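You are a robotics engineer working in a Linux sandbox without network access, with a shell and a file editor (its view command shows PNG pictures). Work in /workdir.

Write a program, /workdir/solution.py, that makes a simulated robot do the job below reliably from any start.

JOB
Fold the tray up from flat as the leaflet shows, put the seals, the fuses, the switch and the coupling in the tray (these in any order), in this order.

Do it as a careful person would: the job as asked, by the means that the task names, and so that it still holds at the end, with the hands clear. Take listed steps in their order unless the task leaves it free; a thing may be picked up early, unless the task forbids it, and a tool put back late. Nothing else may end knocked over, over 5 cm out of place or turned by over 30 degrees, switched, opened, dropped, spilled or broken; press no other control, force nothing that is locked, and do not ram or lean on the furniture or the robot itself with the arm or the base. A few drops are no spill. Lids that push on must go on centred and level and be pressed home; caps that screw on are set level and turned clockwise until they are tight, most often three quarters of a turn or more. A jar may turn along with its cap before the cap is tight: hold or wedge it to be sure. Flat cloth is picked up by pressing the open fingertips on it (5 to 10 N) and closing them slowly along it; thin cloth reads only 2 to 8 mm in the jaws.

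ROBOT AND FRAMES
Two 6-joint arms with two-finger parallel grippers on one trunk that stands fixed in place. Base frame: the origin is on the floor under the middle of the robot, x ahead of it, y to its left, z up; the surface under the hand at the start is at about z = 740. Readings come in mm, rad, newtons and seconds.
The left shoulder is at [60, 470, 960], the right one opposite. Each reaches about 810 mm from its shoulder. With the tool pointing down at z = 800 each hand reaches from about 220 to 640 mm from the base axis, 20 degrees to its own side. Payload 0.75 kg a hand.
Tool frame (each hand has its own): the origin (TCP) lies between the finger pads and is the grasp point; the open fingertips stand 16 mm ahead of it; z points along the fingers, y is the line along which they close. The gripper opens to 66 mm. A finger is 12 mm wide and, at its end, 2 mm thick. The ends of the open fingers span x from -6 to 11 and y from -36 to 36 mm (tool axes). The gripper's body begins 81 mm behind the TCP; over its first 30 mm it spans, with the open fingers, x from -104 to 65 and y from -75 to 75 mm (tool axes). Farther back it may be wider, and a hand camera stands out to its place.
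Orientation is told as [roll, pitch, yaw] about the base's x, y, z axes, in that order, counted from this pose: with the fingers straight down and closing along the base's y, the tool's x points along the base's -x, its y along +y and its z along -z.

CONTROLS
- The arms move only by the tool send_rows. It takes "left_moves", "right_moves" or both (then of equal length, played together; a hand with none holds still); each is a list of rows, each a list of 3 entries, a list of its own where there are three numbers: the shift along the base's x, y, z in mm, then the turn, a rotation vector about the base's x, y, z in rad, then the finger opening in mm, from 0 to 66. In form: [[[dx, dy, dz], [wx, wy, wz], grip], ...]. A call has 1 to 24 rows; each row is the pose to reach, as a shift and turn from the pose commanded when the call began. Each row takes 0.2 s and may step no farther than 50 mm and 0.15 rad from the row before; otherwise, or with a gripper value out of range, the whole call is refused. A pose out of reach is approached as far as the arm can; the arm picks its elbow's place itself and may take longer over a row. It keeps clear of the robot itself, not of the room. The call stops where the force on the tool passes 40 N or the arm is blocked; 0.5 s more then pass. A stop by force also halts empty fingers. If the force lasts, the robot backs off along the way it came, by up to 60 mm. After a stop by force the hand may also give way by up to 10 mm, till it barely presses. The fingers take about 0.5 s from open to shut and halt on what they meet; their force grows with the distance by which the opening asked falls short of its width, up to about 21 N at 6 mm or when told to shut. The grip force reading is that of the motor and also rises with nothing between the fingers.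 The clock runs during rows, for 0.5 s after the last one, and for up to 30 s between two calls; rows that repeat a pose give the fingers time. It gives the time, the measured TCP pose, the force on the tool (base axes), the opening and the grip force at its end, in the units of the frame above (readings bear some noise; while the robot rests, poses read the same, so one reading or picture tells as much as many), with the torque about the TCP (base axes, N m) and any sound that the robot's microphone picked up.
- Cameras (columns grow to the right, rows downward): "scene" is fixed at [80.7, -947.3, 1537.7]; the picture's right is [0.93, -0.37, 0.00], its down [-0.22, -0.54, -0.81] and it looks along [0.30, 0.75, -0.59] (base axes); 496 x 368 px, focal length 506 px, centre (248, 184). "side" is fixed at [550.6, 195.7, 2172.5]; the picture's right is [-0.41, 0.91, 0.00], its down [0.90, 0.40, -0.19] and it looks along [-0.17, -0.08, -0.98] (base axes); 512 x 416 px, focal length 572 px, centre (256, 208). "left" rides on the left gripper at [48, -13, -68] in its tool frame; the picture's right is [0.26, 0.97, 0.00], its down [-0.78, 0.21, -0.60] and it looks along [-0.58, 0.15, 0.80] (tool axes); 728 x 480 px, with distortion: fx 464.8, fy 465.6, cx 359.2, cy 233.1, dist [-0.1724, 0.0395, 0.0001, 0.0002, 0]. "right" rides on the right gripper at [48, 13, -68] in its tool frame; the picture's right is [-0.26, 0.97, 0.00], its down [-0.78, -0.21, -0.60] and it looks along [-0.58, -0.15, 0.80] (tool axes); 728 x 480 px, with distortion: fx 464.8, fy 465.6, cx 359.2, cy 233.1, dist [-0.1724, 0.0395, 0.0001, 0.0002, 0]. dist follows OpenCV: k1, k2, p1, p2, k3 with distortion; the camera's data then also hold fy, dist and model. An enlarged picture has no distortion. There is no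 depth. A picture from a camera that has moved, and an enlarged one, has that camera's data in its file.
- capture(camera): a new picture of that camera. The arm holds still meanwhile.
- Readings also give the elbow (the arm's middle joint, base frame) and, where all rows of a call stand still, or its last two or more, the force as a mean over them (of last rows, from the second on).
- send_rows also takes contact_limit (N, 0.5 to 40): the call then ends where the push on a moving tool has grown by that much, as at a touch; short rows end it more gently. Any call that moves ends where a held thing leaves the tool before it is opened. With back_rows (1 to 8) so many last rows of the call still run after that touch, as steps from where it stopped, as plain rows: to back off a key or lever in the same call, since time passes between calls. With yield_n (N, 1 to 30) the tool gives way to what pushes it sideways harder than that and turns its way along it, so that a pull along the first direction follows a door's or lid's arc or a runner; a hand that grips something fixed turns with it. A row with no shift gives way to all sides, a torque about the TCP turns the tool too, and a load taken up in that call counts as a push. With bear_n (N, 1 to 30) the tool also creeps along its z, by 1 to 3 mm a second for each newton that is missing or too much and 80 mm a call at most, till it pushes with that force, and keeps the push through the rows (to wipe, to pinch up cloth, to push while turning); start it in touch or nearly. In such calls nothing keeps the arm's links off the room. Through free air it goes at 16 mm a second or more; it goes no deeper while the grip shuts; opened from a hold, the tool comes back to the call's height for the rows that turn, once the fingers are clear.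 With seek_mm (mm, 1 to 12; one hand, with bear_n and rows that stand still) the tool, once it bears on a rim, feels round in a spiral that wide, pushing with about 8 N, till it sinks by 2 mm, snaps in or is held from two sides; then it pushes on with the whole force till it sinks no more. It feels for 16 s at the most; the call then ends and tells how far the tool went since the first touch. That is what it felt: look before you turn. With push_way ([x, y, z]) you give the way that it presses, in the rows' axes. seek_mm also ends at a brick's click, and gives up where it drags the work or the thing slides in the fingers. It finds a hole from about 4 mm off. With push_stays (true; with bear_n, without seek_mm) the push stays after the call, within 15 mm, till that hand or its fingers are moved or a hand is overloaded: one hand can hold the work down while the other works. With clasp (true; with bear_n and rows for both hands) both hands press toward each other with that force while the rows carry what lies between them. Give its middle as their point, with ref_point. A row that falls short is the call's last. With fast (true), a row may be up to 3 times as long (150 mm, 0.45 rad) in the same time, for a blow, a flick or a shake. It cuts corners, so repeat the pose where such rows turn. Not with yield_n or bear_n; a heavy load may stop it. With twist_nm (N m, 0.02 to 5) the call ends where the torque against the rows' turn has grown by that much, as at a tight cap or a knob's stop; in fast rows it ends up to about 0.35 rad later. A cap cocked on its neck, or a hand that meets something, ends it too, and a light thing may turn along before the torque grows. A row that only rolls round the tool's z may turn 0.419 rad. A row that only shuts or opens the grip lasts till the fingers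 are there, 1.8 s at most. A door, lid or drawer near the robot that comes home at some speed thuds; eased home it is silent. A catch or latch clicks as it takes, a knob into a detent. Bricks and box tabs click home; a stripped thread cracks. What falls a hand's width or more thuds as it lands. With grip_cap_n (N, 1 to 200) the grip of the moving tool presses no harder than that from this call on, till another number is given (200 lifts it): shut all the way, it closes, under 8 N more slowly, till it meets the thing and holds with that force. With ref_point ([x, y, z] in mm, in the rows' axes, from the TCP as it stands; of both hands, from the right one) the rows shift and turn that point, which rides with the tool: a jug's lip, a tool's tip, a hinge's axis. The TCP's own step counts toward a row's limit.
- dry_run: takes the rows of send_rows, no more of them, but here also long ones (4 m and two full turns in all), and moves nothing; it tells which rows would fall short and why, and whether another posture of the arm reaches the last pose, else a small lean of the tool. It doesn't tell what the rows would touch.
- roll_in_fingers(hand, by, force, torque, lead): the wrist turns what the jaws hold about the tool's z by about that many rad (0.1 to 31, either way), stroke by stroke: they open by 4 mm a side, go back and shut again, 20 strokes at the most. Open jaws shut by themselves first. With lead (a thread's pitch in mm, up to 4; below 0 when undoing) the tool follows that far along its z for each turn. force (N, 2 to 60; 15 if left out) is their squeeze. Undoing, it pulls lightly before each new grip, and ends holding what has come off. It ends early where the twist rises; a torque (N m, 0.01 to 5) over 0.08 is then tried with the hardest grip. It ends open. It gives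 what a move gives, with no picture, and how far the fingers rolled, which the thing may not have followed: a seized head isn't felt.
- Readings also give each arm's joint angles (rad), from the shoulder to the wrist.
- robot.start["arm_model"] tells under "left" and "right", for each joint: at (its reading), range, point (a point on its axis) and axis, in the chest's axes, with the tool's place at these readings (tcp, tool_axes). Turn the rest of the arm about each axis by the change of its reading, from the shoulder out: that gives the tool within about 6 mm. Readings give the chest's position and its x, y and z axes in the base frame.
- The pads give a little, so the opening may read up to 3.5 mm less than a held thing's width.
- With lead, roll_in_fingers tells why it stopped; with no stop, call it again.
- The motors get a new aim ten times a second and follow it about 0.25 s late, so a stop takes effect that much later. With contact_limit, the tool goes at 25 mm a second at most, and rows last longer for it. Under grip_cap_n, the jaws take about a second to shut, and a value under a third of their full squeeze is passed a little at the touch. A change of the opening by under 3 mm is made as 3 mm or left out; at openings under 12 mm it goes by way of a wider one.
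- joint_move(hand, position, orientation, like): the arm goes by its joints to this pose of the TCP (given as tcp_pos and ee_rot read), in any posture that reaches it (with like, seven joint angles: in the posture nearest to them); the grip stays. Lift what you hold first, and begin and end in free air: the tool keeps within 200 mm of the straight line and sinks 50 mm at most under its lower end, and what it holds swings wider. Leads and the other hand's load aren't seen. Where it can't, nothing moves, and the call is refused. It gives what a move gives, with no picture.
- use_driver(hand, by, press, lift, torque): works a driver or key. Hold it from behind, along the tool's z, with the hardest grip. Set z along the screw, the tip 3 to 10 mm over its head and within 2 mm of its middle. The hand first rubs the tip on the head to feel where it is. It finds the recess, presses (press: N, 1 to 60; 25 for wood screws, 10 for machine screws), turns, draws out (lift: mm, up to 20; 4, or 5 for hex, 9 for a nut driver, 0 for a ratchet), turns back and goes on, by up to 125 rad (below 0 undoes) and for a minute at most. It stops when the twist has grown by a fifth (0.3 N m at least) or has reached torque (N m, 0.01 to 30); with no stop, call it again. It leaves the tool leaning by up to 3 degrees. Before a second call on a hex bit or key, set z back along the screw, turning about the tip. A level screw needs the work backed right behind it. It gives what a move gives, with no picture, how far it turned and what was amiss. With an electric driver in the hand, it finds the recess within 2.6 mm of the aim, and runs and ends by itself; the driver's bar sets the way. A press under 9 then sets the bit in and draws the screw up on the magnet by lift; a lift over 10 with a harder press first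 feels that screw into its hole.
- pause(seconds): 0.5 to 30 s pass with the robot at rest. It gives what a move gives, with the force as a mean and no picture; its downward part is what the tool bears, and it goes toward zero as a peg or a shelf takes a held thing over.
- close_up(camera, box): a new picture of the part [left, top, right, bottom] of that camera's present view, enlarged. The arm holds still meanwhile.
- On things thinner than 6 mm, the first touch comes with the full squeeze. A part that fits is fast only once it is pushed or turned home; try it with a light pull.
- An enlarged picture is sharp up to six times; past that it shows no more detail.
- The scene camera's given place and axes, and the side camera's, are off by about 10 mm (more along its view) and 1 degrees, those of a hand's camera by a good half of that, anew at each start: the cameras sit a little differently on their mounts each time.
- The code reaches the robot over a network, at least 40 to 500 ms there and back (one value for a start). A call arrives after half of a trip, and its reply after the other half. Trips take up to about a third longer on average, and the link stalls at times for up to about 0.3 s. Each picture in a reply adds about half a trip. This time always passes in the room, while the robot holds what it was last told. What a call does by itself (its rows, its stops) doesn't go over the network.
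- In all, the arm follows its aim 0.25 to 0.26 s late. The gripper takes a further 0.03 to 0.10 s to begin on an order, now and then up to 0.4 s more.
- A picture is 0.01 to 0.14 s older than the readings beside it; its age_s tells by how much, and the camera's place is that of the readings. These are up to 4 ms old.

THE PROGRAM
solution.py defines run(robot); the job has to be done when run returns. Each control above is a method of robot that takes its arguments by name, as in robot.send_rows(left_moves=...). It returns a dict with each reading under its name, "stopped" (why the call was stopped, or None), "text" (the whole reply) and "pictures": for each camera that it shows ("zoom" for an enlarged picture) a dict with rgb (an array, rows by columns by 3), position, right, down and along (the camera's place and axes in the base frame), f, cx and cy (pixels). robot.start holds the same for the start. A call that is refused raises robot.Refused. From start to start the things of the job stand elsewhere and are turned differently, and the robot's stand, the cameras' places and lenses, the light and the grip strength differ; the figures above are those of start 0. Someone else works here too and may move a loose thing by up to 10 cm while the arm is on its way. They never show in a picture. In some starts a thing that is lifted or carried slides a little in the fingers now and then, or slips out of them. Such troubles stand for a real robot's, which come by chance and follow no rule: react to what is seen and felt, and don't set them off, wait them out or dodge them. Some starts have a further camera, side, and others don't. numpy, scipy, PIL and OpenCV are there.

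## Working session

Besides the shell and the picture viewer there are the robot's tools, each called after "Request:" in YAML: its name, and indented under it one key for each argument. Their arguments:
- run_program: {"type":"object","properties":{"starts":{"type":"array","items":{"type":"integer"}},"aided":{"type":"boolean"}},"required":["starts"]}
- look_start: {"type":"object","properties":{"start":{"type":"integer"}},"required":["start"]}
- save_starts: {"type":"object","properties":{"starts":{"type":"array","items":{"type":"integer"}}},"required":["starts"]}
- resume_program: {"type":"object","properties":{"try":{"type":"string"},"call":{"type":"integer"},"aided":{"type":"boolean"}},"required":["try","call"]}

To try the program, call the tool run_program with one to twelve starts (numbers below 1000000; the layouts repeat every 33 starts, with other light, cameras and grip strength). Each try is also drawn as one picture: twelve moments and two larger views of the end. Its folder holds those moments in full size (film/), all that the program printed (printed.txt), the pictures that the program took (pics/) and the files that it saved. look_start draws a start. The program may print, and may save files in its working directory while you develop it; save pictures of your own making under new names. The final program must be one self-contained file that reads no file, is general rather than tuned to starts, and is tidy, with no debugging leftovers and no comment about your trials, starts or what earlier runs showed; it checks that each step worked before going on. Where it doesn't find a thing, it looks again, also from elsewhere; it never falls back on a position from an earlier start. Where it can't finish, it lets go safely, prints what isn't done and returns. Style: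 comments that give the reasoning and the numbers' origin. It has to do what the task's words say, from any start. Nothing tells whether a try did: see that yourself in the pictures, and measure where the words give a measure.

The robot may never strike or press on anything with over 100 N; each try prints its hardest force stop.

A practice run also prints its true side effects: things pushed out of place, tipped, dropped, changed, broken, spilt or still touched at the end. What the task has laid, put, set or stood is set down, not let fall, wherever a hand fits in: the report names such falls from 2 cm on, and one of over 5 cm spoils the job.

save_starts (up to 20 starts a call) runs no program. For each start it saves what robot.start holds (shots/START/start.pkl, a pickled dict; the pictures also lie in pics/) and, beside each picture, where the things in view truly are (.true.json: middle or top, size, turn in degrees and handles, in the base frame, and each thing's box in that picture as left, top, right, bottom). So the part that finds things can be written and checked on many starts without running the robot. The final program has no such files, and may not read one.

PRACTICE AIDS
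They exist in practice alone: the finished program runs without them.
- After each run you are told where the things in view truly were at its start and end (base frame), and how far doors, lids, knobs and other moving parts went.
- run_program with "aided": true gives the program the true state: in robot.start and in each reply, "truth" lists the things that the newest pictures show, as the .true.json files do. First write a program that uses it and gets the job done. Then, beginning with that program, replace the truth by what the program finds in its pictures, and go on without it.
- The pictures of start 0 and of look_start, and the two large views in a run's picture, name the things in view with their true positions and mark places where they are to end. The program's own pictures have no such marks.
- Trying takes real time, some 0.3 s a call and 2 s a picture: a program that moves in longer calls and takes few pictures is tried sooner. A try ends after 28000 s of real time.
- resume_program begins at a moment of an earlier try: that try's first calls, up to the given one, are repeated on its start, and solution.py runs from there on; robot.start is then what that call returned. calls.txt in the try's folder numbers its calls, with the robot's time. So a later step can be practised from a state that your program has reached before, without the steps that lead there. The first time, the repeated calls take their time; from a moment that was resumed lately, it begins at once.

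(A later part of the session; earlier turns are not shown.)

```bash
cd /workdir && diff src_ctx9/60_fold.py src/60_fold.py; cat src/30_rig.py
```

```text
38c38,39
<         self.ease(rig, 34)
---
>         self.eased = 0
>         self.ease(rig, 30)
41,43c42,46
<         """Press less hard if the reading has passed this limit."""
<         if self.arm.force > limit:
<             rig.move({self.arm: self.pose.but(push=-max(norm(self.arm.goal.push) + limit - 3 - self.arm.force, 10) * UP)})
---
>         """Keep the reading under this limit. The motors can slacken by some 10 N before the joints' friction lets the press fall."""
>         arm, cut = self.arm, min(self.arm.force - limit + 2, 12 - self.eased)
>         if arm.force > limit and cut > 0:
>             self.eased += cut
>             rig.play({arm: [(arm.aim - arm.give(arm.goal_q, self.pose.but(push=-cut * UP)), arm.goal, arm.goal_q, arm.lag)]})
244c247,248
<     """One open finger, slanted like a ramp, takes a long wall round its crease."""
---
>     """One open finger, slanted like a ramp, takes a long wall round its crease. An ear that was started would
>     prop itself on the end wall from 100 degrees on, so the other finger bends it back while the wall is upright."""
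247a252
>     UPRIGHT = 92.0
255,257c260,264
<         angles = np.linspace(self.start, bend, 4)
<         self.keys = [self.pose(self.start, 9).but(75 * UP)] + [self.pose(a) for a in angles]
<         self.card = [()] + [tray.card_points([{self.wall: a}]) for a in angles]
---
>         self.swing = [self.swung(a) for a in vec(0, 1, 2, 3, 3, 2, 1, 0) * np.pi / 6] if bent_in(tray, side, arm.side) else []
>         way = ([(a, self.pose(a)) for a in (self.start, (self.start + self.UPRIGHT) / 2)] + [(self.UPRIGHT, pose) for pose in self.swing[1:4]]
>                + [(a, self.pose(a)) for a in (self.UPRIGHT, (self.UPRIGHT + bend) / 2, bend)])
>         self.keys = [self.pose(self.start, 9).but(75 * UP)] + [pose for _, pose in way]
>         self.card = [()] + [tray.card_points([{self.wall: a}]) for a, _ in way]
259a267,273
>     def swung(self, angle):
>         """The hand has rolled about the finger that holds the wall up; a quarter turn bends the ear 25 degrees out."""
>         upright, outer = self.pose(self.UPRIGHT), np.sign(self.finger[1])
>         R = self.R @ rot_z(angle * outer * np.sign(self.R[:, 0] @ self.tray.way(0, self.arm.side, 0)))
>         aside = self.tray.way(self.side * (np.cos(angle) + 5 * np.sin(angle)), 0, 0)   # a fingertip is 2 by 10 mm
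>         return Pose(upright.point + aside - 6 * np.sin(angle) * UP, R, self.GAP, (4, outer * (self.GAP / 2 + 1), 0), upright.push)
> 
281,283c295,300
<         aim = 120
<         rig.move({arm: [self.pose(a) for a in np.arange(self.start, aim + 1, 4)]}, 4)
<         # From here on the ears bear on the end walls: that lifts the floor against the other hand, and can block the wall.
---
>         rig.move({arm: [self.pose(a) for a in np.linspace(self.start, self.UPRIGHT, 19)]}, 4)
>         if self.swing:
>             rig.move({arm: self.swing})
>         aim = min(124, self.bend)
>         rig.move({arm: [self.pose(a) for a in np.linspace(self.UPRIGHT, aim, 9)]}, 4)
>         # From here on the ears bear on the end walls, which lifts the floor against the other hand.
294,296c311,316
< def wall_pushes(arm, tray, side, bend):
<     return [PushWall(arm, tray, side, y * arm.side, lean, flip, bend)
<             for y in (45, 70, 92) for lean in (0.1, 0.3, 0.5) for flip in (1, -1)]
---
> def bent_in(tray, side, end):
>     return tray.angle("ear", side, end) > 5
> 
> 
> def wall_pushes(arm, tray, side, ys, bend):
>     return [PushWall(arm, tray, side, y * arm.side, lean, flip, bend) for y in ys for lean in (0.1, 0.3, 0.5) for flip in (1, -1)]
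302,303c322,325
<     Where the wrist can't roll that far, the open jaws come down already turned by `lead` degrees."""
<     ear, spot = ("ear", side, arm.side), (side * 98, arm.side * 153, CARD / 2)
---
>     Where the wrist can't roll that far, the open jaws come down already turned by `lead` degrees.
>     The wall leans out a little meanwhile, which keeps the ear off the floor, and as it would stay
>     that way, it is last pulled upright by pressing the ear down."""
>     ear, wall, spot = ("ear", side, arm.side), ("wall", side), (side * 98, arm.side * 153, CARD / 2)
310,311c332,334
<             R, shift = tray.folded({ear: start + t * (bend - start)}).panel(ear)
<             return R @ R0.T, shift - R @ R0.T @ shift0 + min(1.5, 6 * t) * UP
---
>             R, shift = tray.folded({ear: np.interp(t, (0, 2 / 3, 0.89), (start, bend, kept(bend))),
>                                     wall: np.interp(t, (0, 0.2, 0.86, 0.97), (tray.angle(*wall), 85.5, 85.5, 95))}).panel(ear)
>             return R @ R0.T, shift - R @ R0.T @ shift0
315c338
<         grips[-1].cost, grips[-1].rest = lead / 5, (kept(bend) - start) / (bend - start)
---
>         grips[-1].cost = lead / 5
322,324c345,346
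<         grip.carry(rig, 0, 0.5)
<         grip.carry(rig, 0.5, 1)
<         grip.carry(rig, 1, grip.rest)
---
>         for third in range(3):
>             grip.carry(rig, third / 3, (third + 1) / 3)
331c353
<     that one finger backs the outer wall while the other takes the inner wall down, and close to click it home."""
---
>     that one finger backs the outer wall while the other takes the inner wall down, and then close on both."""
334,335c356
<     LOW = 13.0   # the tabs scrape over the floor at the end, and jam unless they are pushed from this low
<     TOP, THICK = 54.7, 9.4  # the height and thickness of the doubled wall
---
>     LOW = 10.0   # the tabs scrape over the floor at the end, and jam unless they are pushed from this low
339d359
<         self.home = Pose(self.pose(270).tip, self.hand(0))
341,343c361
<         if tray.shut(arm.side):
<             self.way_in, self.start = [self.home.but(70 * UP, 36), self.home.but(gap=36)], 270
<         elif tray.angle("top", arm.side) + tray.angle("inner", arm.side) > 45:
---
>         if tray.angle("top", arm.side) + tray.angle("inner", arm.side) > 45:
348c366,367
<         self.keys = self.way_in[:2] + [self.pose(a) for a in (10, 60, 100, 150, 210, 270) if a >= self.start]
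---
>         self.keys = (self.way_in[:2] + [self.pose(a) for a in (10, 60, 100, 150, 200) if a >= self.start]
>                      + [self.spread(43, self.LOW), self.pinch(rad(20), self.LOW)])
361c380
<         """The pose at which the inner wall has turned this far from flat: 270 degrees is home."""
---
>         """The pose at which the inner wall has turned this far from flat, up to 200 degrees (270 is home)."""
365c384
<         top = np.clip(curl - 13, curl / 2, 99)  # the top crease gives first, till the top lies on the ears
---
>         top = max(curl - 13, curl / 2)  # the top crease gives first
367,370c386,387
<         point = tray.on(("inner", end), 0, (INNER_CREASE + np.interp(curl, (60, 150), (33, 43))) * end, 0)
<         if curl > 150:
<             point[2] = TABLE + self.LOW + abs(curl - 160) / 8
<         lean = np.interp(curl, (60, 90, 110, 125), (self.lean, 0.38, 0.1, 0))
---
>         point = tray.on(("inner", end), 0, (INNER_CREASE + np.interp(curl, (60, 110), (33, 38))) * end, 0)
>         lean = np.interp(curl, (60, 90, 110), (self.lean, 0.38, 0.1))
377a395,399
>     def spread(self, gap, height):
>         """The upright jaws have their outer finger at the outer wall, and their tips at this height."""
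>         R = self.hand(0)
>         return Pose(self.tray.at(0, (HALF_LENGTH + 1 - gap / 2) * self.arm.side, height), R, gap, (4, 0, 0), -4 * UP)
> 
380c402
<         end, depth = self.arm.side, self.TOP - height
---
>         end, depth = self.arm.side, END_HEIGHT - height
382c404
<         gap = self.THICK * np.cos(lean) + (depth + self.THICK * np.sin(lean)) * np.tan(lean)
---
>         gap = END_THICKNESS * np.cos(lean) + (depth + END_THICKNESS * np.sin(lean)) * np.tan(lean)
384c406
<         return Pose(self.tray.at(0, (HALF_LENGTH + 1.1) * end, self.TOP), R, 0, (4, outer * gap / 2, -depth), -6 * UP)
---
>         return Pose(self.tray.at(0, (HALF_LENGTH + 1.1) * end, END_HEIGHT), R, 0, (4, outer * gap / 2, -depth), -6 * UP)
392,397c414,417
<         clicks = rig.clicks
<         try:
<             # In one call: between two, the robot would take the closing fold for a thing that slips out.
<             rig.move({arm: [self.pose(s) for s in range(max(self.start, 144), 271, 7)] + [self.home] * 3}, 30)
<         except Slipped:
<             pass
---
>         # The jaws close only when they are all the way down: from then on friction holds them at their height.
>         rig.move({arm: [self.pose(s) for s in range(max(self.start, 144), 201, 7)]
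>                   + [self.spread(43, z) for z in np.linspace(36, self.LOW, 6)]}, 30)
>         rig.settle(arm, 1.5, axes=(2,))
399c419,422
<         # The tabs now stand on the floor just short of their slots. Leaning the jaws levers them on, and down.
---
>         clicks = rig.clicks
>         with contextlib.suppress(Slipped):   # the robot may take the closing fold for a thing that slips out
>             rig.move({arm: [self.spread(gap, self.LOW) for gap in (36, 29, 22, 15)] + [self.pinch(0, self.LOW)] * 4})
>         # The tabs now stand over their slots. Leaning the jaws levers them down.
402,412c425,431
<         doubled = arm.gap < 18
<         for lean in (0, 4, 8, 12, 16, 20) * doubled:
<             rig.move({arm: self.pinch(rad(lean), height)}, 4)
<             if rig.clicks >= clicks + 2:
<                 break
<         edge = self.tray.local(arm.where(arm.goal.at))   # the tray has come along with the jaws
<         open_ = Pose(*arm.true_tool(), 34)
<         rig.move({arm: [open_] * 3})
<         rig.move({arm: open_.but(75 * UP)}, 15)
<         if doubled:
<             self.press_home(rig, edge)
---
>         for lean in (4, 8, 12, 16, 20) * (arm.gap < 18):
>             if rig.clicks < clicks + 2:
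>                 rig.move({arm: self.pinch(rad(lean), height)}, 4)
>         # Only the widest opening lets go of a flap that springs back.
>         open_ = Pose(*arm.true_tool(), 66)
>         rig.move({arm: [open_] * 5})
>         rig.move({arm: open_.but(80 * UP)}, 15)
414,418c433,453
<     def press_home(self, rig, edge):
<         """Pressing on the top clicks the tabs if they haven't yet, and squares the fold."""
<         arm = self.arm
<         top = Pose(self.tray.at(edge[0], edge[1] - self.THICK / 2 * arm.side, self.TOP + 2.5), self.hand(0), 0, (4, 0, 0))
<         rig.move({arm: [top.but(28 * UP), top.but(8 * UP)]}, 12)
---
> 
> def end_rolls(arm, tray):
>     return [RollEnd(arm, tray, lean, tilt, flip) for lean in (0.75, 0.6) for tilt in (0, -0.2, 0.2) for flip in (1, -1)]
> 
> 
> class PressEnd(Stroke):
>     """The shut fingertips press on top of a doubled wall: that clicks its tabs if they haven't yet, and squares the fold."""
> 
>     PRESS = 17.0  # N; the tabs take about 5
> 
>     def __init__(self, arm, tray, tilt, spin):
>         self.arm = arm
>         R = turn(tray.way(0, tilt, 0)) @ tray.hand(-UP, (0, 1, 0)) @ rot_z(spin)
>         self.top = Pose(tray.at(0, (HALF_LENGTH - 4) * arm.side, END_HEIGHT + 2.5), R, 0, (4, 0, 0))
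>         self.keys = [self.top.but(70 * UP), self.top.but(push=-self.PRESS * UP)]
>         self.cost = 20 * abs(tilt) + 5 * abs(np.sin(spin))   # best with the tips' breadth across the wall
> 
>     def work(self, rig):
>         arm, top = self.arm, self.top
>         rig.travel(arm, self.keys[0])
>         rig.move({arm: [top.but(28 * UP), top.but(8 * UP)]}, 15)
420c455
<         rig.move({arm: [top] + [top.but(push=-force * UP) for force in (5, 10, 14, 17, 17)]}, 3)
---
>         rig.move({arm: [top] + [top.but(push=-share * self.PRESS * UP) for share in (0.3, 0.6, 0.8, 1, 1)]}, 3)
422c457
<         rig.move({arm: top.but(45 * UP)})
---
>         rig.move({arm: self.keys[0]})
425,426c460,461
< def end_rolls(arm, tray):
<     return [RollEnd(arm, tray, lean, tilt, flip) for lean in (0.75, 0.6) for tilt in (0, -0.2, 0.2) for flip in (1, -1)]
---
> def end_presses(arm, tray):
>     return [PressEnd(arm, tray, tilt, spin) for tilt in (0, -0.2, 0.2) for spin in np.arange(4) * np.pi / 2]
GLIDE_STEP = vec(0.07, 0.06, 0.07, 0.12, 0.1, 0.13)  # rad a row
AMPLE = 20.0                                        # mm of clearance past which more is no better


def rest_pose(arm):
    return Pose((310, 330 * arm.side, 910), rot_z(-0.5 * arm.side) @ FINGERS_DOWN, 66)


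class Rig:
    """The robot, moved in true coordinates."""

    def __init__(self, robot):
        self.robot = robot
        self.left, self.right = self.arms = Arm("left"), Arm("right")
        self.clicks, self.room = 0, Room()
        self.doubt, self.chance = 0, np.random.default_rng(0)   # doubt: how often running a step has come to nothing
        self.read(robot.start)

    def call(self, control, **arguments):
        try:
            reply = self.read(getattr(self.robot, control)(**arguments))
        except self.robot.Refused as refusal:
            raise Failed(f"{control} was refused: {refusal}")
        self.clicks += sum(line.count("click") for line in reply["text"].splitlines() if line.startswith("heard"))
        return reply

    def read(self, reply):
        for arm in self.arms:
            # The TCP reading is less noisy than the joints' own.
            R = Rotation.from_euler("xyz", reply[arm.name + "_ee_rot"]).as_matrix() @ FINGERS_DOWN
            joints = np.delete(reply[arm.name + "_joint angles"], 2)
            q = arm.inverse(vec(*reply[arm.name + "_tcp_pos"]), R)
            arm.q = q if q is not None and abs(q - joints).max() < 0.02 else joints
            arm.gap, arm.force = reply[arm.name + "_finger_gap"], norm(reply[arm.name + "_wrist_force"])
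        return reply

    def jump(self, arm, pose):
        """Move by the joints through free air. This also makes the motors' aim known exactly."""
        q = arm.joints_for(pose)
        if q is None:
            raise Failed(f"the {arm.name} hand can't reach {pose.tip.round()}")
        p, R = arm.forward(q)
        self.call("joint_move", hand=arm.name, position=p.tolist(), like=np.insert(q, 2, 0).tolist(),
                  orientation=Rotation.from_matrix(R @ FINGERS_DOWN).as_euler("xyz").tolist())
        self.resync(arm, q, pose.gap)

    def resync(self, arm, aim, gap):
        """Go on from where the arm has truly got to."""
        arm.aim, arm.goal_q, arm.lag = aim, arm.q, np.clip(aim - arm.q, *arm.slack(arm.q))
        arm.goal = Pose(*arm.true_tool(), gap)

    def move(self, ways, step=25.0, **options):
        """Take each arm through its list of poses, `step` mm a row; the n-th poses are reached
        together."""
        ways = {arm: way if isinstance(way, list) else [way] for arm, way in ways.items()}
        fine = {arm: [] for arm in ways}
        for i in range(max(map(len, ways.values()))):
            legs = {arm: (fine[arm][-1] if fine[arm] else arm.goal, way[min(i, len(way) - 1)])
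                    for arm, way in ways.items()}
            # A turn counts as the arc that it makes 220 mm out, about the hand's length.
            size = max(max(norm(b.tip - a.tip), 220 * norm(rotvec(b.R @ a.R.T))) for a, b in legs.values())
            n = max(1, int(np.ceil(size / step - 1e-6)))
            for arm, (a, b) in legs.items():
                fine[arm] += [a.toward(b, k / n) for k in range(1, n + 1)]
        self.play({arm: arm.aims_along(poses) for arm, poses in fine.items()}, **options)

    def glide(self, goals):
        """Take hands through free air to their poses, evenly in the joints."""
        ways = {}
        for arm, pose in goals.items():
            q = arm.joints_for(pose)
            if q is None:
                raise Failed(f"the {arm.name} hand can't reach {pose.tip.round()}")
            ways[arm] = arm.goal_q, q
        n = max(2, int(np.ceil(max(abs((b - a) / GLIDE_STEP).max() for a, b in ways.values()))))
        self.play({arm: arm.aims_along([Pose(*arm.true_tool(a + (b - a) * k / n), goals[arm].gap) for k in range(1, n)]
                                       + [goals[arm]]) for arm, (a, b) in ways.items()})

    def play(self, aims, **options):
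        rows = []
        last = {arm: arm.aim for arm in aims}
        for i in range(len(next(iter(aims.values())))):
            parts = 1  # a row may step 50 mm and 0.15 rad at most
            for arm in aims:
                (p, R), (p2, R2) = arm.forward(last[arm]), arm.forward(aims[arm][i][0])
                parts = max(parts, int(max(norm(p2 - p) / 45, norm(rotvec(R2 @ R.T)) / 0.14)) + 1)
            rows += [{arm: (last[arm] + (aims[arm][i][0] - last[arm]) * k / parts, *aims[arm][i][1:]) for arm in aims}
                     for k in range(1, parts + 1)]
            last = {arm: aims[arm][i][0] for arm in aims}
        for i in range(0, len(rows), 24):
            batch, moves = rows[i:i + 24], {}
            for arm in aims:
                p0, R0 = arm.forward(arm.aim)
                moves[arm.name + "_moves"] = [[(p - p0).tolist(), rotvec(R @ R0.T).tolist(), row[arm][1].gap]
                                              for row in batch for p, R in [arm.forward(row[arm][0])]]
            reply = self.call("send_rows", **moves, **options)
            for arm in aims:
                arm.aim, arm.goal, arm.goal_q, arm.lag = batch[-1][arm]
            if reply["stopped"]:
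                raise (Slipped if "left the tool" in reply["stopped"] else Failed)(reply["stopped"])
            if "out of reach" in reply["text"]:
                raise Failed("a move was cut short")

    def shift(self, arm, by, gap, **options):
        """Set the jaws, then shift a hand from wherever its motors now aim."""
        n = min(21, int(norm(by) / 12) + 1)
        rows = [[(by * max(k, 0) / n).tolist(), [0, 0, 0], float(gap)] for k in range(-2, n + 1)]
        self.call("send_rows", **{arm.name + "_moves": rows}, **options)

    def withdraw(self):
        """After a stop the motors' aim isn't known: let go, draw both hands straight out, and start afresh."""
        for arm in sorted(self.arms, key=lambda arm: arm.gap):
            for _ in range(3):
                tip, R = arm.true_tool()
                way = unit(UP - R[:, 2])
                if tip[2] < TABLE + 115:
                    self.shift(arm, way * (TABLE + 135 - tip[2]) / way[2], min(66, arm.gap + 14))
        for arm in self.arms:
            pose = Pose(*arm.true_tool(), arm.gap)
            self.jump(arm, max((pose.but(shift) for shift in ((0, 0, 15), (25, 0, 15), (-25, 25 * arm.side, 15))),
                               key=lambda pose: min(self.clearance(arm, pose), 5)))
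        self.rest()

    def rest(self, arms=None):
        """The hand that is farther out on its own side goes first."""
        for arm in sorted(arms or self.arms, key=lambda arm: -arm.side * arm.goal.tip[1]):
            if norm(arm.goal.tip - rest_pose(arm).tip) > 1:
                self.travel(arm, rest_pose(arm))

    def settle(self, arm, within=0.7, tries=3, axes=(0, 1, 2)):
        """Nudge a hand in free air till it is where it was sent."""
        for _ in range(tries):
            if norm((arm.where(arm.goal.at) - arm.goal.point)[list(axes)]) < within:
                break
            miss = arm.goal_q - arm.q
            low, high = arm.slack(arm.q)
            # A joint that has to go on is led by what it lacks; one that has to go back crosses the band.
            lead = arm.aim - arm.q
            lag = np.where(miss > 0, np.maximum(lead, high), np.minimum(lead, low))
            lag = np.where(abs(miss) < 0.0008, arm.aim - arm.goal_q, lag)
            self.play({arm: [(arm.goal_q + lag, arm.goal, arm.goal_q, lag)]})

    def other(self, arm):
        return self.right if arm is self.left else self.left

    def clearance(self, arm, pose):
        """How far (mm) an arm in this pose is from the room and the other arm."""
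        q, other = arm.joints_for(pose), self.other(arm)
        if q is None:
            return -np.inf
        balls = arm_balls(arm, q, pose.gap)
        return min(self.room.gap(balls), ball_gap(balls, arm_balls(other, other.goal_q, other.goal.gap)))

    def sweep(self, stroke):
        """An arm's least clearance (mm) in a stroke from the room, from the card and from the ends of its reach;
        none if a pose is out of reach or a joint would have to unwind. Notes the balls that the arm fills."""
        arm = stroke.arm
        joints = [arm.joints_for(pose) for pose in stroke.keys]
        if any(q is None for q in joints) or abs(np.diff(joints, axis=0)).max() > 2:
            return -np.inf
        balls = [arm_balls(arm, q, pose.gap) for q, pose in zip(joints, stroke.keys)]
        spare = min(min(self.room.gap(b), 600 - norm(b[0][15] - arm.shoulder), 100 * (q[4] - 0.15),
                        100 * (JOINT_HIGH - q).min() + 5, 100 * (q - JOINT_LOW)[[0, 1, 3, 5]].min() + 5)
                    for b, q in zip(balls, joints))
        # The robot cuts a move short where the motors' aim, as it reckons it, comes near the deck.
        spare = min([spare] + [deck_gap(arm_balls(arm, q + arm.give(q, pose), pose.gap, np.zeros(18))) - 4
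                               for q, pose in zip(joints, stroke.keys)])
        first = 6 if stroke.touches else 0
        for (middles, radii), card in zip(balls, stroke.card):
            if len(card):
                spare = min(spare, 4 + ball_gap((middles[first:], radii[first:]), (card, 0)))
        stroke.balls = np.vstack([b[0] for b in balls]), np.concatenate([b[1] for b in balls])
        return spare

    def choose(self, *option_lists):
        """From each list of strokes (one list a hand) take the one that has most clearance and least
        cost; in doubt, with some chance in it, so that a retry goes another way. Returns the score and the strokes."""
        for stroke in itertools.chain(*option_lists):
            stroke.cost += 4 * self.doubt * self.chance.random()
        lists = [[(stroke, min(spare, AMPLE)) for stroke in options for spare in [self.sweep(stroke)] if spare > 0]
                 for options in option_lists]
        best = -np.inf, None
        for picks in itertools.product(*lists):
            strokes, spares = zip(*picks)
            spare, cost = min(spares), sum(stroke.cost for stroke in strokes)
            if len(strokes) == 2 and spare - cost > best[0]:
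                spare = min(spare, ball_gap(strokes[0].balls, strokes[1].balls))
            if spare > 0 and spare - cost > best[0]:
                best = spare - cost, strokes
        return best

    def travel(self, arm, pose):
        """Take a hand through free air to a pose, round its own side if the direct way is too close."""
        other = self.other(arm)
        fixed = arm_balls(other, other.goal_q, other.goal.gap)

        def spare(way):
            joints = [arm.goal_q] + [arm.joints_for(p) for p in way]
            if any(q is None for q in joints):
                return -np.inf
            balls = [arm_balls(arm, a + (b - a) * t, 66) for a, b in zip(joints, joints[1:]) for t in np.arange(1, 10) / 10]
            return min(min(self.room.gap(b), ball_gap(b, fixed), ball_gap(b, (self.room.card, 22)), b[0][:6, 2].min() - TABLE - 65, 12)
                       for b in balls)
        ways = [[pose]]
        for aside in (vec(0, 0, 60), vec(-25, 110 * arm.side, 40)):
            ways += [[pose.but(aside), pose], [arm.goal.but(aside), pose], [arm.goal.but(aside), pose.but(aside), pose]]
        ways += [[arm.goal.but(aside), rest_pose(arm), pose.but(aside), pose], [rest_pose(arm), pose]]
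        for stop in max(ways, key=spare):
            self.glide({arm: stop})

    def look(self, arm):
        return View(self.robot.capture(camera=arm.name)["pictures"][arm.name], arm, arm.q)
```

```bash
cd /workdir && cat src/80_job.py src/35_tray.py; cat src/20_arm.py
```

```text
# ---------------------------------------------------------------- the job

class Job:
    def __init__(self, robot):
        self.rig = Rig(robot)
        self.tray = None    # as last seen
        self.place = None   # where it is to be folded
        self.bench = None   # spots where a part can be set aside
        self.parts = [Switch("switch"), Seals("seals"), Fuses("fuses"), Coupling("coupling")]
        self.packed = []
        self.clicked = dict.fromkeys(SIGNS, False)   # for each end: whether its tabs were heard to click,
        self.pressed = dict.fromkeys(SIGNS, 0)       # and how often it was pressed
        self.folded = False

    # ---- finding things

    def overview(self, again=False):
        rig, views = self.rig, []
        for poses in zip(*(survey_poses(arm, again) for arm in rig.arms)):
            rig.glide(dict(zip(rig.arms, poses)))
            views += [rig.look(arm) for arm in rig.arms]
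        rig.glide({arm: survey_poses(arm)[0] for arm in rig.arms})
        rig.glide({arm: rest_pose(arm) for arm in rig.arms})
        return views

    def calibrate_on(self, blank):
        """Returns whether all pictures agree. The left hand has a second turn, which shows if the blank was moved meanwhile."""
        rig, sightings = self.rig, []
        poses = {arm: iter(calibration_poses(arm, blank)) for arm in rig.arms}
        for arm, wanted in ((rig.left, 3), (rig.right, 8), (rig.left, 10)):
            while len(sightings) < wanted and (pose := next(poses[arm], None)):
                if rig.clearance(arm, pose) > 25:
                    rig.glide({arm: pose})
                    sighting = Sighting(rig.look(arm), blank)
                    sightings += [sighting] if sighting.miss < 0.45 else []
            rig.glide({arm: rest_pose(arm)})
        if min(sum(s.view.arm is arm for s in sightings) for arm in rig.arms) < 3:
            return False
        self.tray, miss = calibrate(rig.arms, sightings, blank)
        for arm in rig.arms:
            rig.resync(arm, arm.aim, 66)
        return miss < 5

    def survey(self):
        """Find the blank, calibrate both arms on it, and then place the leaflet and the parts."""
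        rig = self.rig
        for arm in rig.arms:
            rig.jump(arm, survey_poses(arm)[0])
        for attempt in range(4):
            views = self.overview(attempt % 2)
            blank = slide_to_fit(views, Frame(400, 0, 0), 220, range(-88, 89, 4))
            rig.room.leaflet = find_leaflet(views)
            if card_share(views, blank) > 0.65 and self.calibrate_on(blank):
                break
            for arm in rig.arms:
                arm.errors = np.zeros(18)
                rig.resync(arm, arm.aim, 66)
        else:
            raise Failed("the cameras don't find the blank")
        views = [View(view.data, view.arm, view.q) for view in views]
        rig.room.leaflet, self.bench = find_leaflet(views), bare_bench(views)
        if not all([part.find(views, self.tray, 4) for part in self.parts]):
            views = self.overview(again=True)
            for part in self.parts:
                if part.base is None:
                    part.find(views, self.tray, 6)
        # Both arms have most room 370 to 400 mm ahead, and the bench is sure to reach as near as the blank now lies.
        x = np.clip(self.tray.origin[0], 370, 400)
        self.place = max((Frame(x + dx, 0, 0) for dx in (0, 12, -12, 24)),
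                         key=lambda place: sum(step.score for step in forecast(rig, self.tray, place)))

    def watch(self):
        """A picture of the tray from each of its ends."""
        rig = self.rig
        rig.rest()
        rig.glide({arm: max(watching_poses(arm, self.tray), key=lambda pose: min(rig.clearance(arm, pose), 25)) for arm in rig.arms})
        views = [rig.look(arm) for arm in rig.arms]
        rig.glide({arm: rest_pose(arm) for arm in rig.arms})
        return views

    def observe(self, *expected):
        """See where the tray is, how it is folded, and whether a part near it has moved."""
        guesses = [*expected, self.tray]
        self.tray = guesses[0]
        for attempt in range(4):
            views, aimed = self.watch(), self.tray
            self.tray, share = track(views, guesses)
            if share < (0.45 if self.folded else 0.8):   # parts in the tray hide up to 4/10 of its card
                self.tray = slide_to_fit(self.overview(attempt % 2), guesses[0], 260, range(-60, 61, 4))
            elif norm(self.tray.origin - aimed.origin) < 60:
                break
            guesses = [Frame(*self.tray.numbers, guess.folds) for guess in guesses]
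        else:
            raise Failed("the tray isn't in sight")
        # Whether the tabs are home hardly shows, but it is heard.
        for end in SIGNS:
            if self.tray.shut(end):
                home = self.pressed[end] >= (1 if self.clicked[end] else 3)
                self.tray = self.tray.folded(end_folds(end, HOME if home else CAUGHT))
            else:
                self.clicked[end], self.pressed[end] = False, 0
        for part in self.parts:
            part.find(views, self.tray, 1.5)
        self.note_room()
        return views

    def note_room(self, but=None):
        room = self.rig.room
        room.parts = [part for part in self.parts if part.base is not None and part is not but]
        room.card = np.vstack([self.tray.card_points(), np.zeros(3)])

    def search(self, part):
        self.rig.rest()
        if not any(part.find(self.overview(again), self.tray, 6) for again in (False, True)):
            raise Failed(f"no picture shows the {part.name}")
        return True

    # ---- moving parts

    def move_part(self, part, spots, yaw, height):
        """Bring a part to one of these spots, after a look at it from just above."""
        rig, seen = self.rig, False
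        for _ in range(10):
            self.note_room(but=part)
            stroke, was = plan_move(rig, self.tray, part, spots, yaw, height), part.base
            arm = stroke.arm
            rig.rest([rig.other(arm)])
            if norm(arm.goal.tip - stroke.keys[0].tip) > 15 or not np.allclose(arm.goal.R, stroke.keys[0].R, atol=0.15):
                rig.travel(arm, stroke.keys[0])
            if seen:
                stroke.work(rig)
                if isinstance(stroke, Carry):
                    return
                seen = False
            elif part.find([rig.look(arm)], self.tray, 3.5):
                seen = norm(part.base - was) < 15
            else:
                self.search(part)

    def clear_way(self):
        """Set aside one part that lies where the tray or a hand is going to pass. Returns whether there was one."""
        rig, tray = self.rig, self.tray
        rig.room.parts = []
        steps = [step for step in forecast(rig, tray, self.place) if step.strokes]
        if not steps:
            return False
        blank = np.vstack([rim * scale for rim in RIMS.values() for scale in (1, 0.5)])
        card = np.vstack([tray.moved(*t * (steps[-1].after.numbers - tray.numbers)).at(blank) for t in np.linspace(0, 1, 6)])
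        hands = [stroke.balls for step in steps for stroke in step.strokes]
        middles = np.vstack([card] + [balls[0] for balls in hands])
        radii = np.concatenate([np.full(len(card), 12.0)] + [balls[1] for balls in hands])
        known = [part for part in self.parts if part.base is not None]
        for part in sorted(known, key=lambda part: -abs(part.base[1])):
            if (part.distance(middles) - radii).min() < 6:
                spots = [spot for spot in self.bench if spot[1] * part.base[1] > 0
                         and (norm(middles - spot - 15 * UP, axis=1) - radii).min() > part.LENGTH / 2 + 45
                         and all(other.distance(spot) > part.LENGTH / 2 + 40 for other in known if other is not part)]
                self.move_part(part, sorted(spots, key=lambda spot: norm(spot - part.base))[:24:3], 0, 45)
                rig.rest()
                return True
        return False

    def attempt(self, what, work):
        """Do some work; if it is cut short, get the hands clear. Returns what the work returns, else None."""
        try:
            return work()
        except Failed as trouble:
            print(f"While trying to {what}: {trouble}")
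            self.rig.withdraw()

    # ---- the two halves of the job

    def fold_further(self):
        """Make room for the next step, do it, and see what came of it."""
        rig, before = self.rig, self.tray
        for _ in range(8):
            if not self.attempt("make room", self.clear_way):
                break
        self.note_room()
        step = plan_fold(rig, before, self.place)
        if step is None:
            self.folded = True
            return
        if not step.strokes or rig.doubt > 5:
            raise Failed(f"found no way to {step.name}")
        clicks = rig.clicks
        self.attempt(step.name, lambda: step.do(rig))
        rig.room.card = np.vstack([rig.room.card, step.after.card_points()])
        end = step.strokes[0].arm.side
        self.clicked[end] |= rig.clicks > clicks
        self.pressed[end] += step.work is PressEnd.work
        self.observe(step.after)
        rig.doubt = 0 if self.tray.distance(step.after) < self.tray.distance(before) else rig.doubt + 1

    def pack(self, part):
        """Put a part in the tray, and see that it and the others lie in there."""
        def work():
            if part.base is None:
                self.search(part)
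            self.move_part(part, places(part, self.tray, self.packed), self.tray.yaw, 72)
        self.attempt(f"pack the {part.name}", work)
        # The walls hide some of a part, so that its outline fits less well than on the bench.
        if part.find(self.observe(), self.tray, 6) or self.attempt(f"find the {part.name}", lambda: self.search(part)):
            self.packed.append(part)
        self.packed = [other for other in self.packed if inside(self.tray, other.base)]
        self.rig.doubt = 0 if part in self.packed else self.rig.doubt + 1

    def do(self):
        self.survey()
        for _ in range(45):   # sixteen steps if all goes well
            if not self.folded:
                self.fold_further()
        if not self.folded:
            raise Failed("the folds don't hold")
        for _ in range(6):
            for part in self.parts:
                if part not in self.packed:
                    self.pack(part)

    def undone(self):
        return ["fold the tray"] * (not self.folded) + [f"put the {part.name} in the tray" for part in self.parts if part not in self.packed]
# ---------------------------------------------------------------- the tray

# Tray frame: origin on the bench under the middle of the floor, y along the tray, x across it, away
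# from the robot. Sizes are measured in rectified pictures of the flat blank.
CARD = 3.0
HALF_WIDTH, HALF_LENGTH, WALL_EDGE = 66.5, 108.2, 119.3
EAR_CREASE, TOP_CREASE, INNER_CREASE, INNER_EDGE = 105.0, 161.4, 168.2, 219.0
END_HEIGHT, END_THICKNESS = 54.7, 9.4   # of an end wall that is doubled over the ears
SIGNS = (1, -1)

# Each panel: the panel that it hangs on, a point of the crease, and the way out from it when flat.
CREASES = {}
for s in SIGNS:
    CREASES["wall", s] = None, vec(s * HALF_WIDTH, 0, CARD / 2), vec(s, 0, 0)
    CREASES["outer", s] = None, vec(0, s * HALF_LENGTH, CARD / 2), vec(0, s, 0)
    CREASES["top", s] = ("outer", s), vec(0, s * TOP_CREASE, CARD / 2), vec(0, s, 0)
    CREASES["inner", s] = ("top", s), vec(0, s * INNER_CREASE, CARD / 2), vec(0, s, 0)
    for end in SIGNS:
        CREASES["ear", s, end] = ("wall", s), vec(0, end * EAR_CREASE, CARD / 2), vec(0, end, 0)

# The panels' corners in the flat blank.
SHAPES = {None: vec((66.5, -108.2), (66.5, 108.2), (-66.5, 108.2), (-66.5, -108.2))}
for s in SIGNS:
    SHAPES["wall", s] = vec((66.5, -105.5), (119.3, -105.5), (119.3, 105.5), (66.5, 105.5)) * (s, 1)
    SHAPES["outer", s] = vec((68, 108.2), (68, 161.4), (-68, 161.4), (-68, 108.2)) * (1, s)
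    SHAPES["top", s] = vec((64, 161.4), (64, 168.2), (-64, 168.2), (-64, 161.4)) * (1, s)
    SHAPES["inner", s] = vec((64, 168.2), (61, 219), (-61, 219), (-64, 168.2)) * (1, s)
    for end in SIGNS:
        SHAPES["ear", s, end] = vec((117.3, 105), (114.8, 142.3), (101.6, 167.4), (73.5, 167.4), (69.8, 163.5), (69.8, 105)) * (s, end)
RIMS = {name: np.array([(*(a + (b - a) * t), CARD / 2) for a, b in zip(corners, np.roll(corners, -1, 0))
                        for t in np.arange(0, 1, 14 / max(14, norm(b - a)))]) for name, corners in SHAPES.items()}


def end_folds(end, top):
    """The angles of an end that is rolled over its ears."""
    return {("outer", end): 90, ("top", end): top, ("inner", end): 179 - top, ("ear", 1, end): 90, ("ear", -1, end): 90}


CAUGHT, HOME = 73, 85  # the angle of its top crease before and after the tabs click into their slots


class Frame:
    """The tray's place on the bench, and the angle by which each panel is folded."""

    def __init__(self, x, y, yaw, folds=None):
        self.numbers, self.yaw = vec(x, y, yaw), yaw
        self.origin, self.R = vec(x, y, TABLE), rot_z(yaw)
        self.folds = dict(folds or dict.fromkeys(CREASES, 0.0))
        self.known = {None: (self.R, self.origin)}

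    def at(self, *p):
        return self.origin + np.asarray(p[0] if len(p) == 1 else p, float) @ self.R.T

    def way(self, *v):
        return np.asarray(v[0] if len(v) == 1 else v, float) @ self.R.T

    def local(self, p):
        return (p - self.origin) @ self.R

    def moved(self, x, y, yaw):
        return Frame(*self.numbers + (x, y, yaw), self.folds)

    def folded(self, degrees):
        return Frame(*self.numbers, {**self.folds, **{panel: rad(a) for panel, a in degrees.items()}})

    def angle(self, *name):
        return deg(self.folds[name])

    def shut(self, end):
        return self.angle("outer", end) > STANDING and self.angle("top", end) + self.angle("inner", end) > 170

    def distance(self, other):
        """How unlike two trays are, a degree counting as a millimetre."""
        return (norm(self.origin - other.origin) + deg(abs(self.yaw - other.yaw))
                + sum(abs(self.angle(*name) - other.angle(*name)) for name in CREASES))

    def panel(self, name):
        """Turn and shift that take a panel from the flat blank to its place in the base frame."""
        if name not in self.known:
            parent, crease, out = CREASES[name]
            R, shift = self.panel(parent)
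            fold = turn(vec(out[1], -out[0], 0) * self.folds[name])
            self.known[name] = R @ fold, shift + R @ (crease - fold @ crease)
        return self.known[name]

    def panels(self):
        return tuple(map(np.array, zip(*map(self.panel, SHAPES))))

    def on(self, name, *p):
        """Where a point of the flat blank is now."""
        R, shift = self.panel(name)
        return shift + np.asarray(p[0] if len(p) == 1 else p, float) @ R.T

    def hand(self, along, x_hint):
        return tool_axes(self.way(along), self.way(x_hint))

    def card_points(self, changes=({},)):
        """Points along the rims of all panels that stand off the bench, as the tray goes through these changes."""
        points = np.vstack([self.folded(change).on(name, RIMS[name]) for change in changes for name in CREASES])
        return points[points[:, 2] > TABLE + 8]
# ---------------------------------------------------------------- the arms

# Link sizes as robot.start["arm_model"] gives them; the fingertips stand 16 mm ahead of the TCP.
ELBOW = vec(59.55, 0, 300)
UPPER_ARM, ELBOW_BEND = norm(ELBOW), np.arctan2(ELBOW[0], ELBOW[2])
FOREARM, HAND, TIP = 300.0, 199.7, 16.0
JOINT_LOW = vec(-3.0, -1.75, 0.45, -2.2, 0.2, -3.0)    # ranges, less a stretched elbow or wrist
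JOINT_HIGH = vec(3.0, 1.15, 3.05, 2.2, 2.14, 3.0)
STIFFNESS = vec(145, 200, 360, 55, 110, 30) * 1000     # N mm per rad, from pressing on the bench


class Pose:
    """Where a hand is to be: the point `at` (tool axes, from the middle of the fingertips) goes to
    `point`; `push` is the force (N) that it is to put on what it touches there."""

    def __init__(self, point, R, gap=0.0, at=(0, 0, 0), push=(0, 0, 0)):
        self.R, self.gap, self.at = R, float(np.clip(gap, 0, 66)), vec(*at)
        self.point, self.push = vec(*point), vec(*push)

    @property
    def tip(self):
        return self.point - self.R @ self.at

    def but(self, shift=(0, 0, 0), gap=None, push=None):
        return Pose(self.point + shift, self.R, self.gap if gap is None else gap, self.at,
                    self.push if push is None else push)

    def toward(self, other, t):
        start = self.tip + self.R @ other.at
        return Pose(start + t * (other.point - start), turn(t * rotvec(other.R @ self.R.T)) @ self.R,
                    self.gap + t * (other.gap - self.gap), other.at, self.push + t * (other.push - self.push))


class Arm:
    """One arm: its kinematics, its calibration and what its motors were last told."""

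    def __init__(self, name):
        self.name = name
        self.side = 1 if name == "left" else -1
        self.shoulder = vec(60, 470 * self.side, 960)
        # Errors found by calibration: joint zeros (6), the hand camera's shift and turn on its
        # mount (3 + 3), and the shift and turn of the whole arm (3 + 3).
        self.errors = np.zeros(18)
        self.q = self.aim = self.goal = self.goal_q = self.lag = None
        self.gap, self.force, self.white = 66.0, 0.0, None

    def forward(self, q):
        """TCP and tool axes as the robot itself reckons them from joint angles."""
        m = -self.side
        R = rot_z(m * q[0]) @ rot_y(q[1])
        p = self.shoulder + R @ ELBOW
        R = R @ rot_y(q[2])
        p = p + R[:, 2] * FOREARM
        R = R @ rot_z(m * q[3]) @ rot_y(q[4]) @ rot_z(m * q[5])
        return p + R[:, 2] * HAND, R

    def inverse(self, p, R):
        """Joint angles for a TCP pose (elbow up, wrist bent down), or None."""
        m = -self.side
        w = p - R[:, 2] * HAND - self.shoulder
        c = (w @ w - UPPER_ARM ** 2 - FOREARM ** 2) / (2 * UPPER_ARM * FOREARM)
        if abs(c) > 1:
            return None
        bend, azimuth = np.arccos(c), np.arctan2(w[1], w[0])
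        lean = np.arctan2(np.hypot(w[0], w[1]), w[2]) - np.arctan2(FOREARM * np.sin(bend), UPPER_ARM + FOREARM * c)
        M = (rot_z(azimuth) @ rot_y(lean + bend)).T @ R
        return vec(m * azimuth, lean - ELBOW_BEND, bend + ELBOW_BEND, m * np.arctan2(M[1, 2], M[0, 2]),
                   np.arccos(np.clip(M[2, 2], -1, 1)), m * np.arctan2(M[2, 1], -M[2, 0]))

    def true_tool(self, q=None, errors=None):
        """Where the middle of the fingertips truly is, and the tool's true axes."""
        e = self.errors if errors is None else errors
        p, R = self.forward((self.q if q is None else q) + e[:6])
        B = turn(e[15:18])
        return self.shoulder + e[12:15] + B @ (p + R[:, 2] * TIP - self.shoulder), B @ R

    def joints_for(self, pose):
        """Joint readings at which the hand truly has this pose, or None if it is out of reach."""
        e = self.errors
        B = turn(-e[15:18])
        R = B @ pose.R
        q = self.inverse(self.shoulder + B @ (pose.tip - e[12:15] - self.shoulder) - R[:, 2] * TIP, R)
        if q is None or (q < JOINT_LOW).any() or (q > JOINT_HIGH).any():
            return None
        return q - e[:6]

    def where(self, at=(0, 0, 0)):
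        tip, R = self.true_tool()
        return tip + R @ at

    def slack(self, q):
        """How far the aim must lead each joint to move it backward and forward. Friction makes this
        dead band; at shoulder and elbow it is lopsided, as gravity helps one way."""
        reach = np.sin(q[1] + ELBOW_BEND)
        return (vec(-3.3, -22.6 - 33 * reach, -12.5, -3.5, -4, -3.5) / 1000,
                vec(3.3, 2.1 - 7 * reach, 2.1, 3.5, 4.5, 3.5) / 1000)

    def give(self, q, pose):
        """How far the aim must lie beyond each joint for the hand to push with pose.push."""
        if not pose.push.any():
            return np.zeros(6)
        points = [p + R @ (pose.at + TIP * UP) for p, R in map(self.forward, q + np.vstack([np.zeros(6), 1e-5 * np.eye(6)]))]
        return (np.array(points[1:]) - points[0]) / 1e-5 @ pose.push / STIFFNESS

    def aims_along(self, poses):
        """Motor aims that take the joints through these poses in spite of their friction."""
        aims, q, lag, give = [], self.goal_q, self.lag, self.give(self.goal_q, self.goal)
        for pose in poses:
            new = self.joints_for(pose)
            if new is None:
                raise Failed(f"the {self.name} hand can't reach {pose.tip.round()}")
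            # The lead swings over to the other side of the band within 1/12 of the band's width.
            new_give = self.give(new, pose)
            lag = np.clip(lag + 12 * (new - q + new_give - give), *self.slack(new))
            q, give = new, new_give
            aims.append((q + lag + give, pose, q, lag))
        return aims
```

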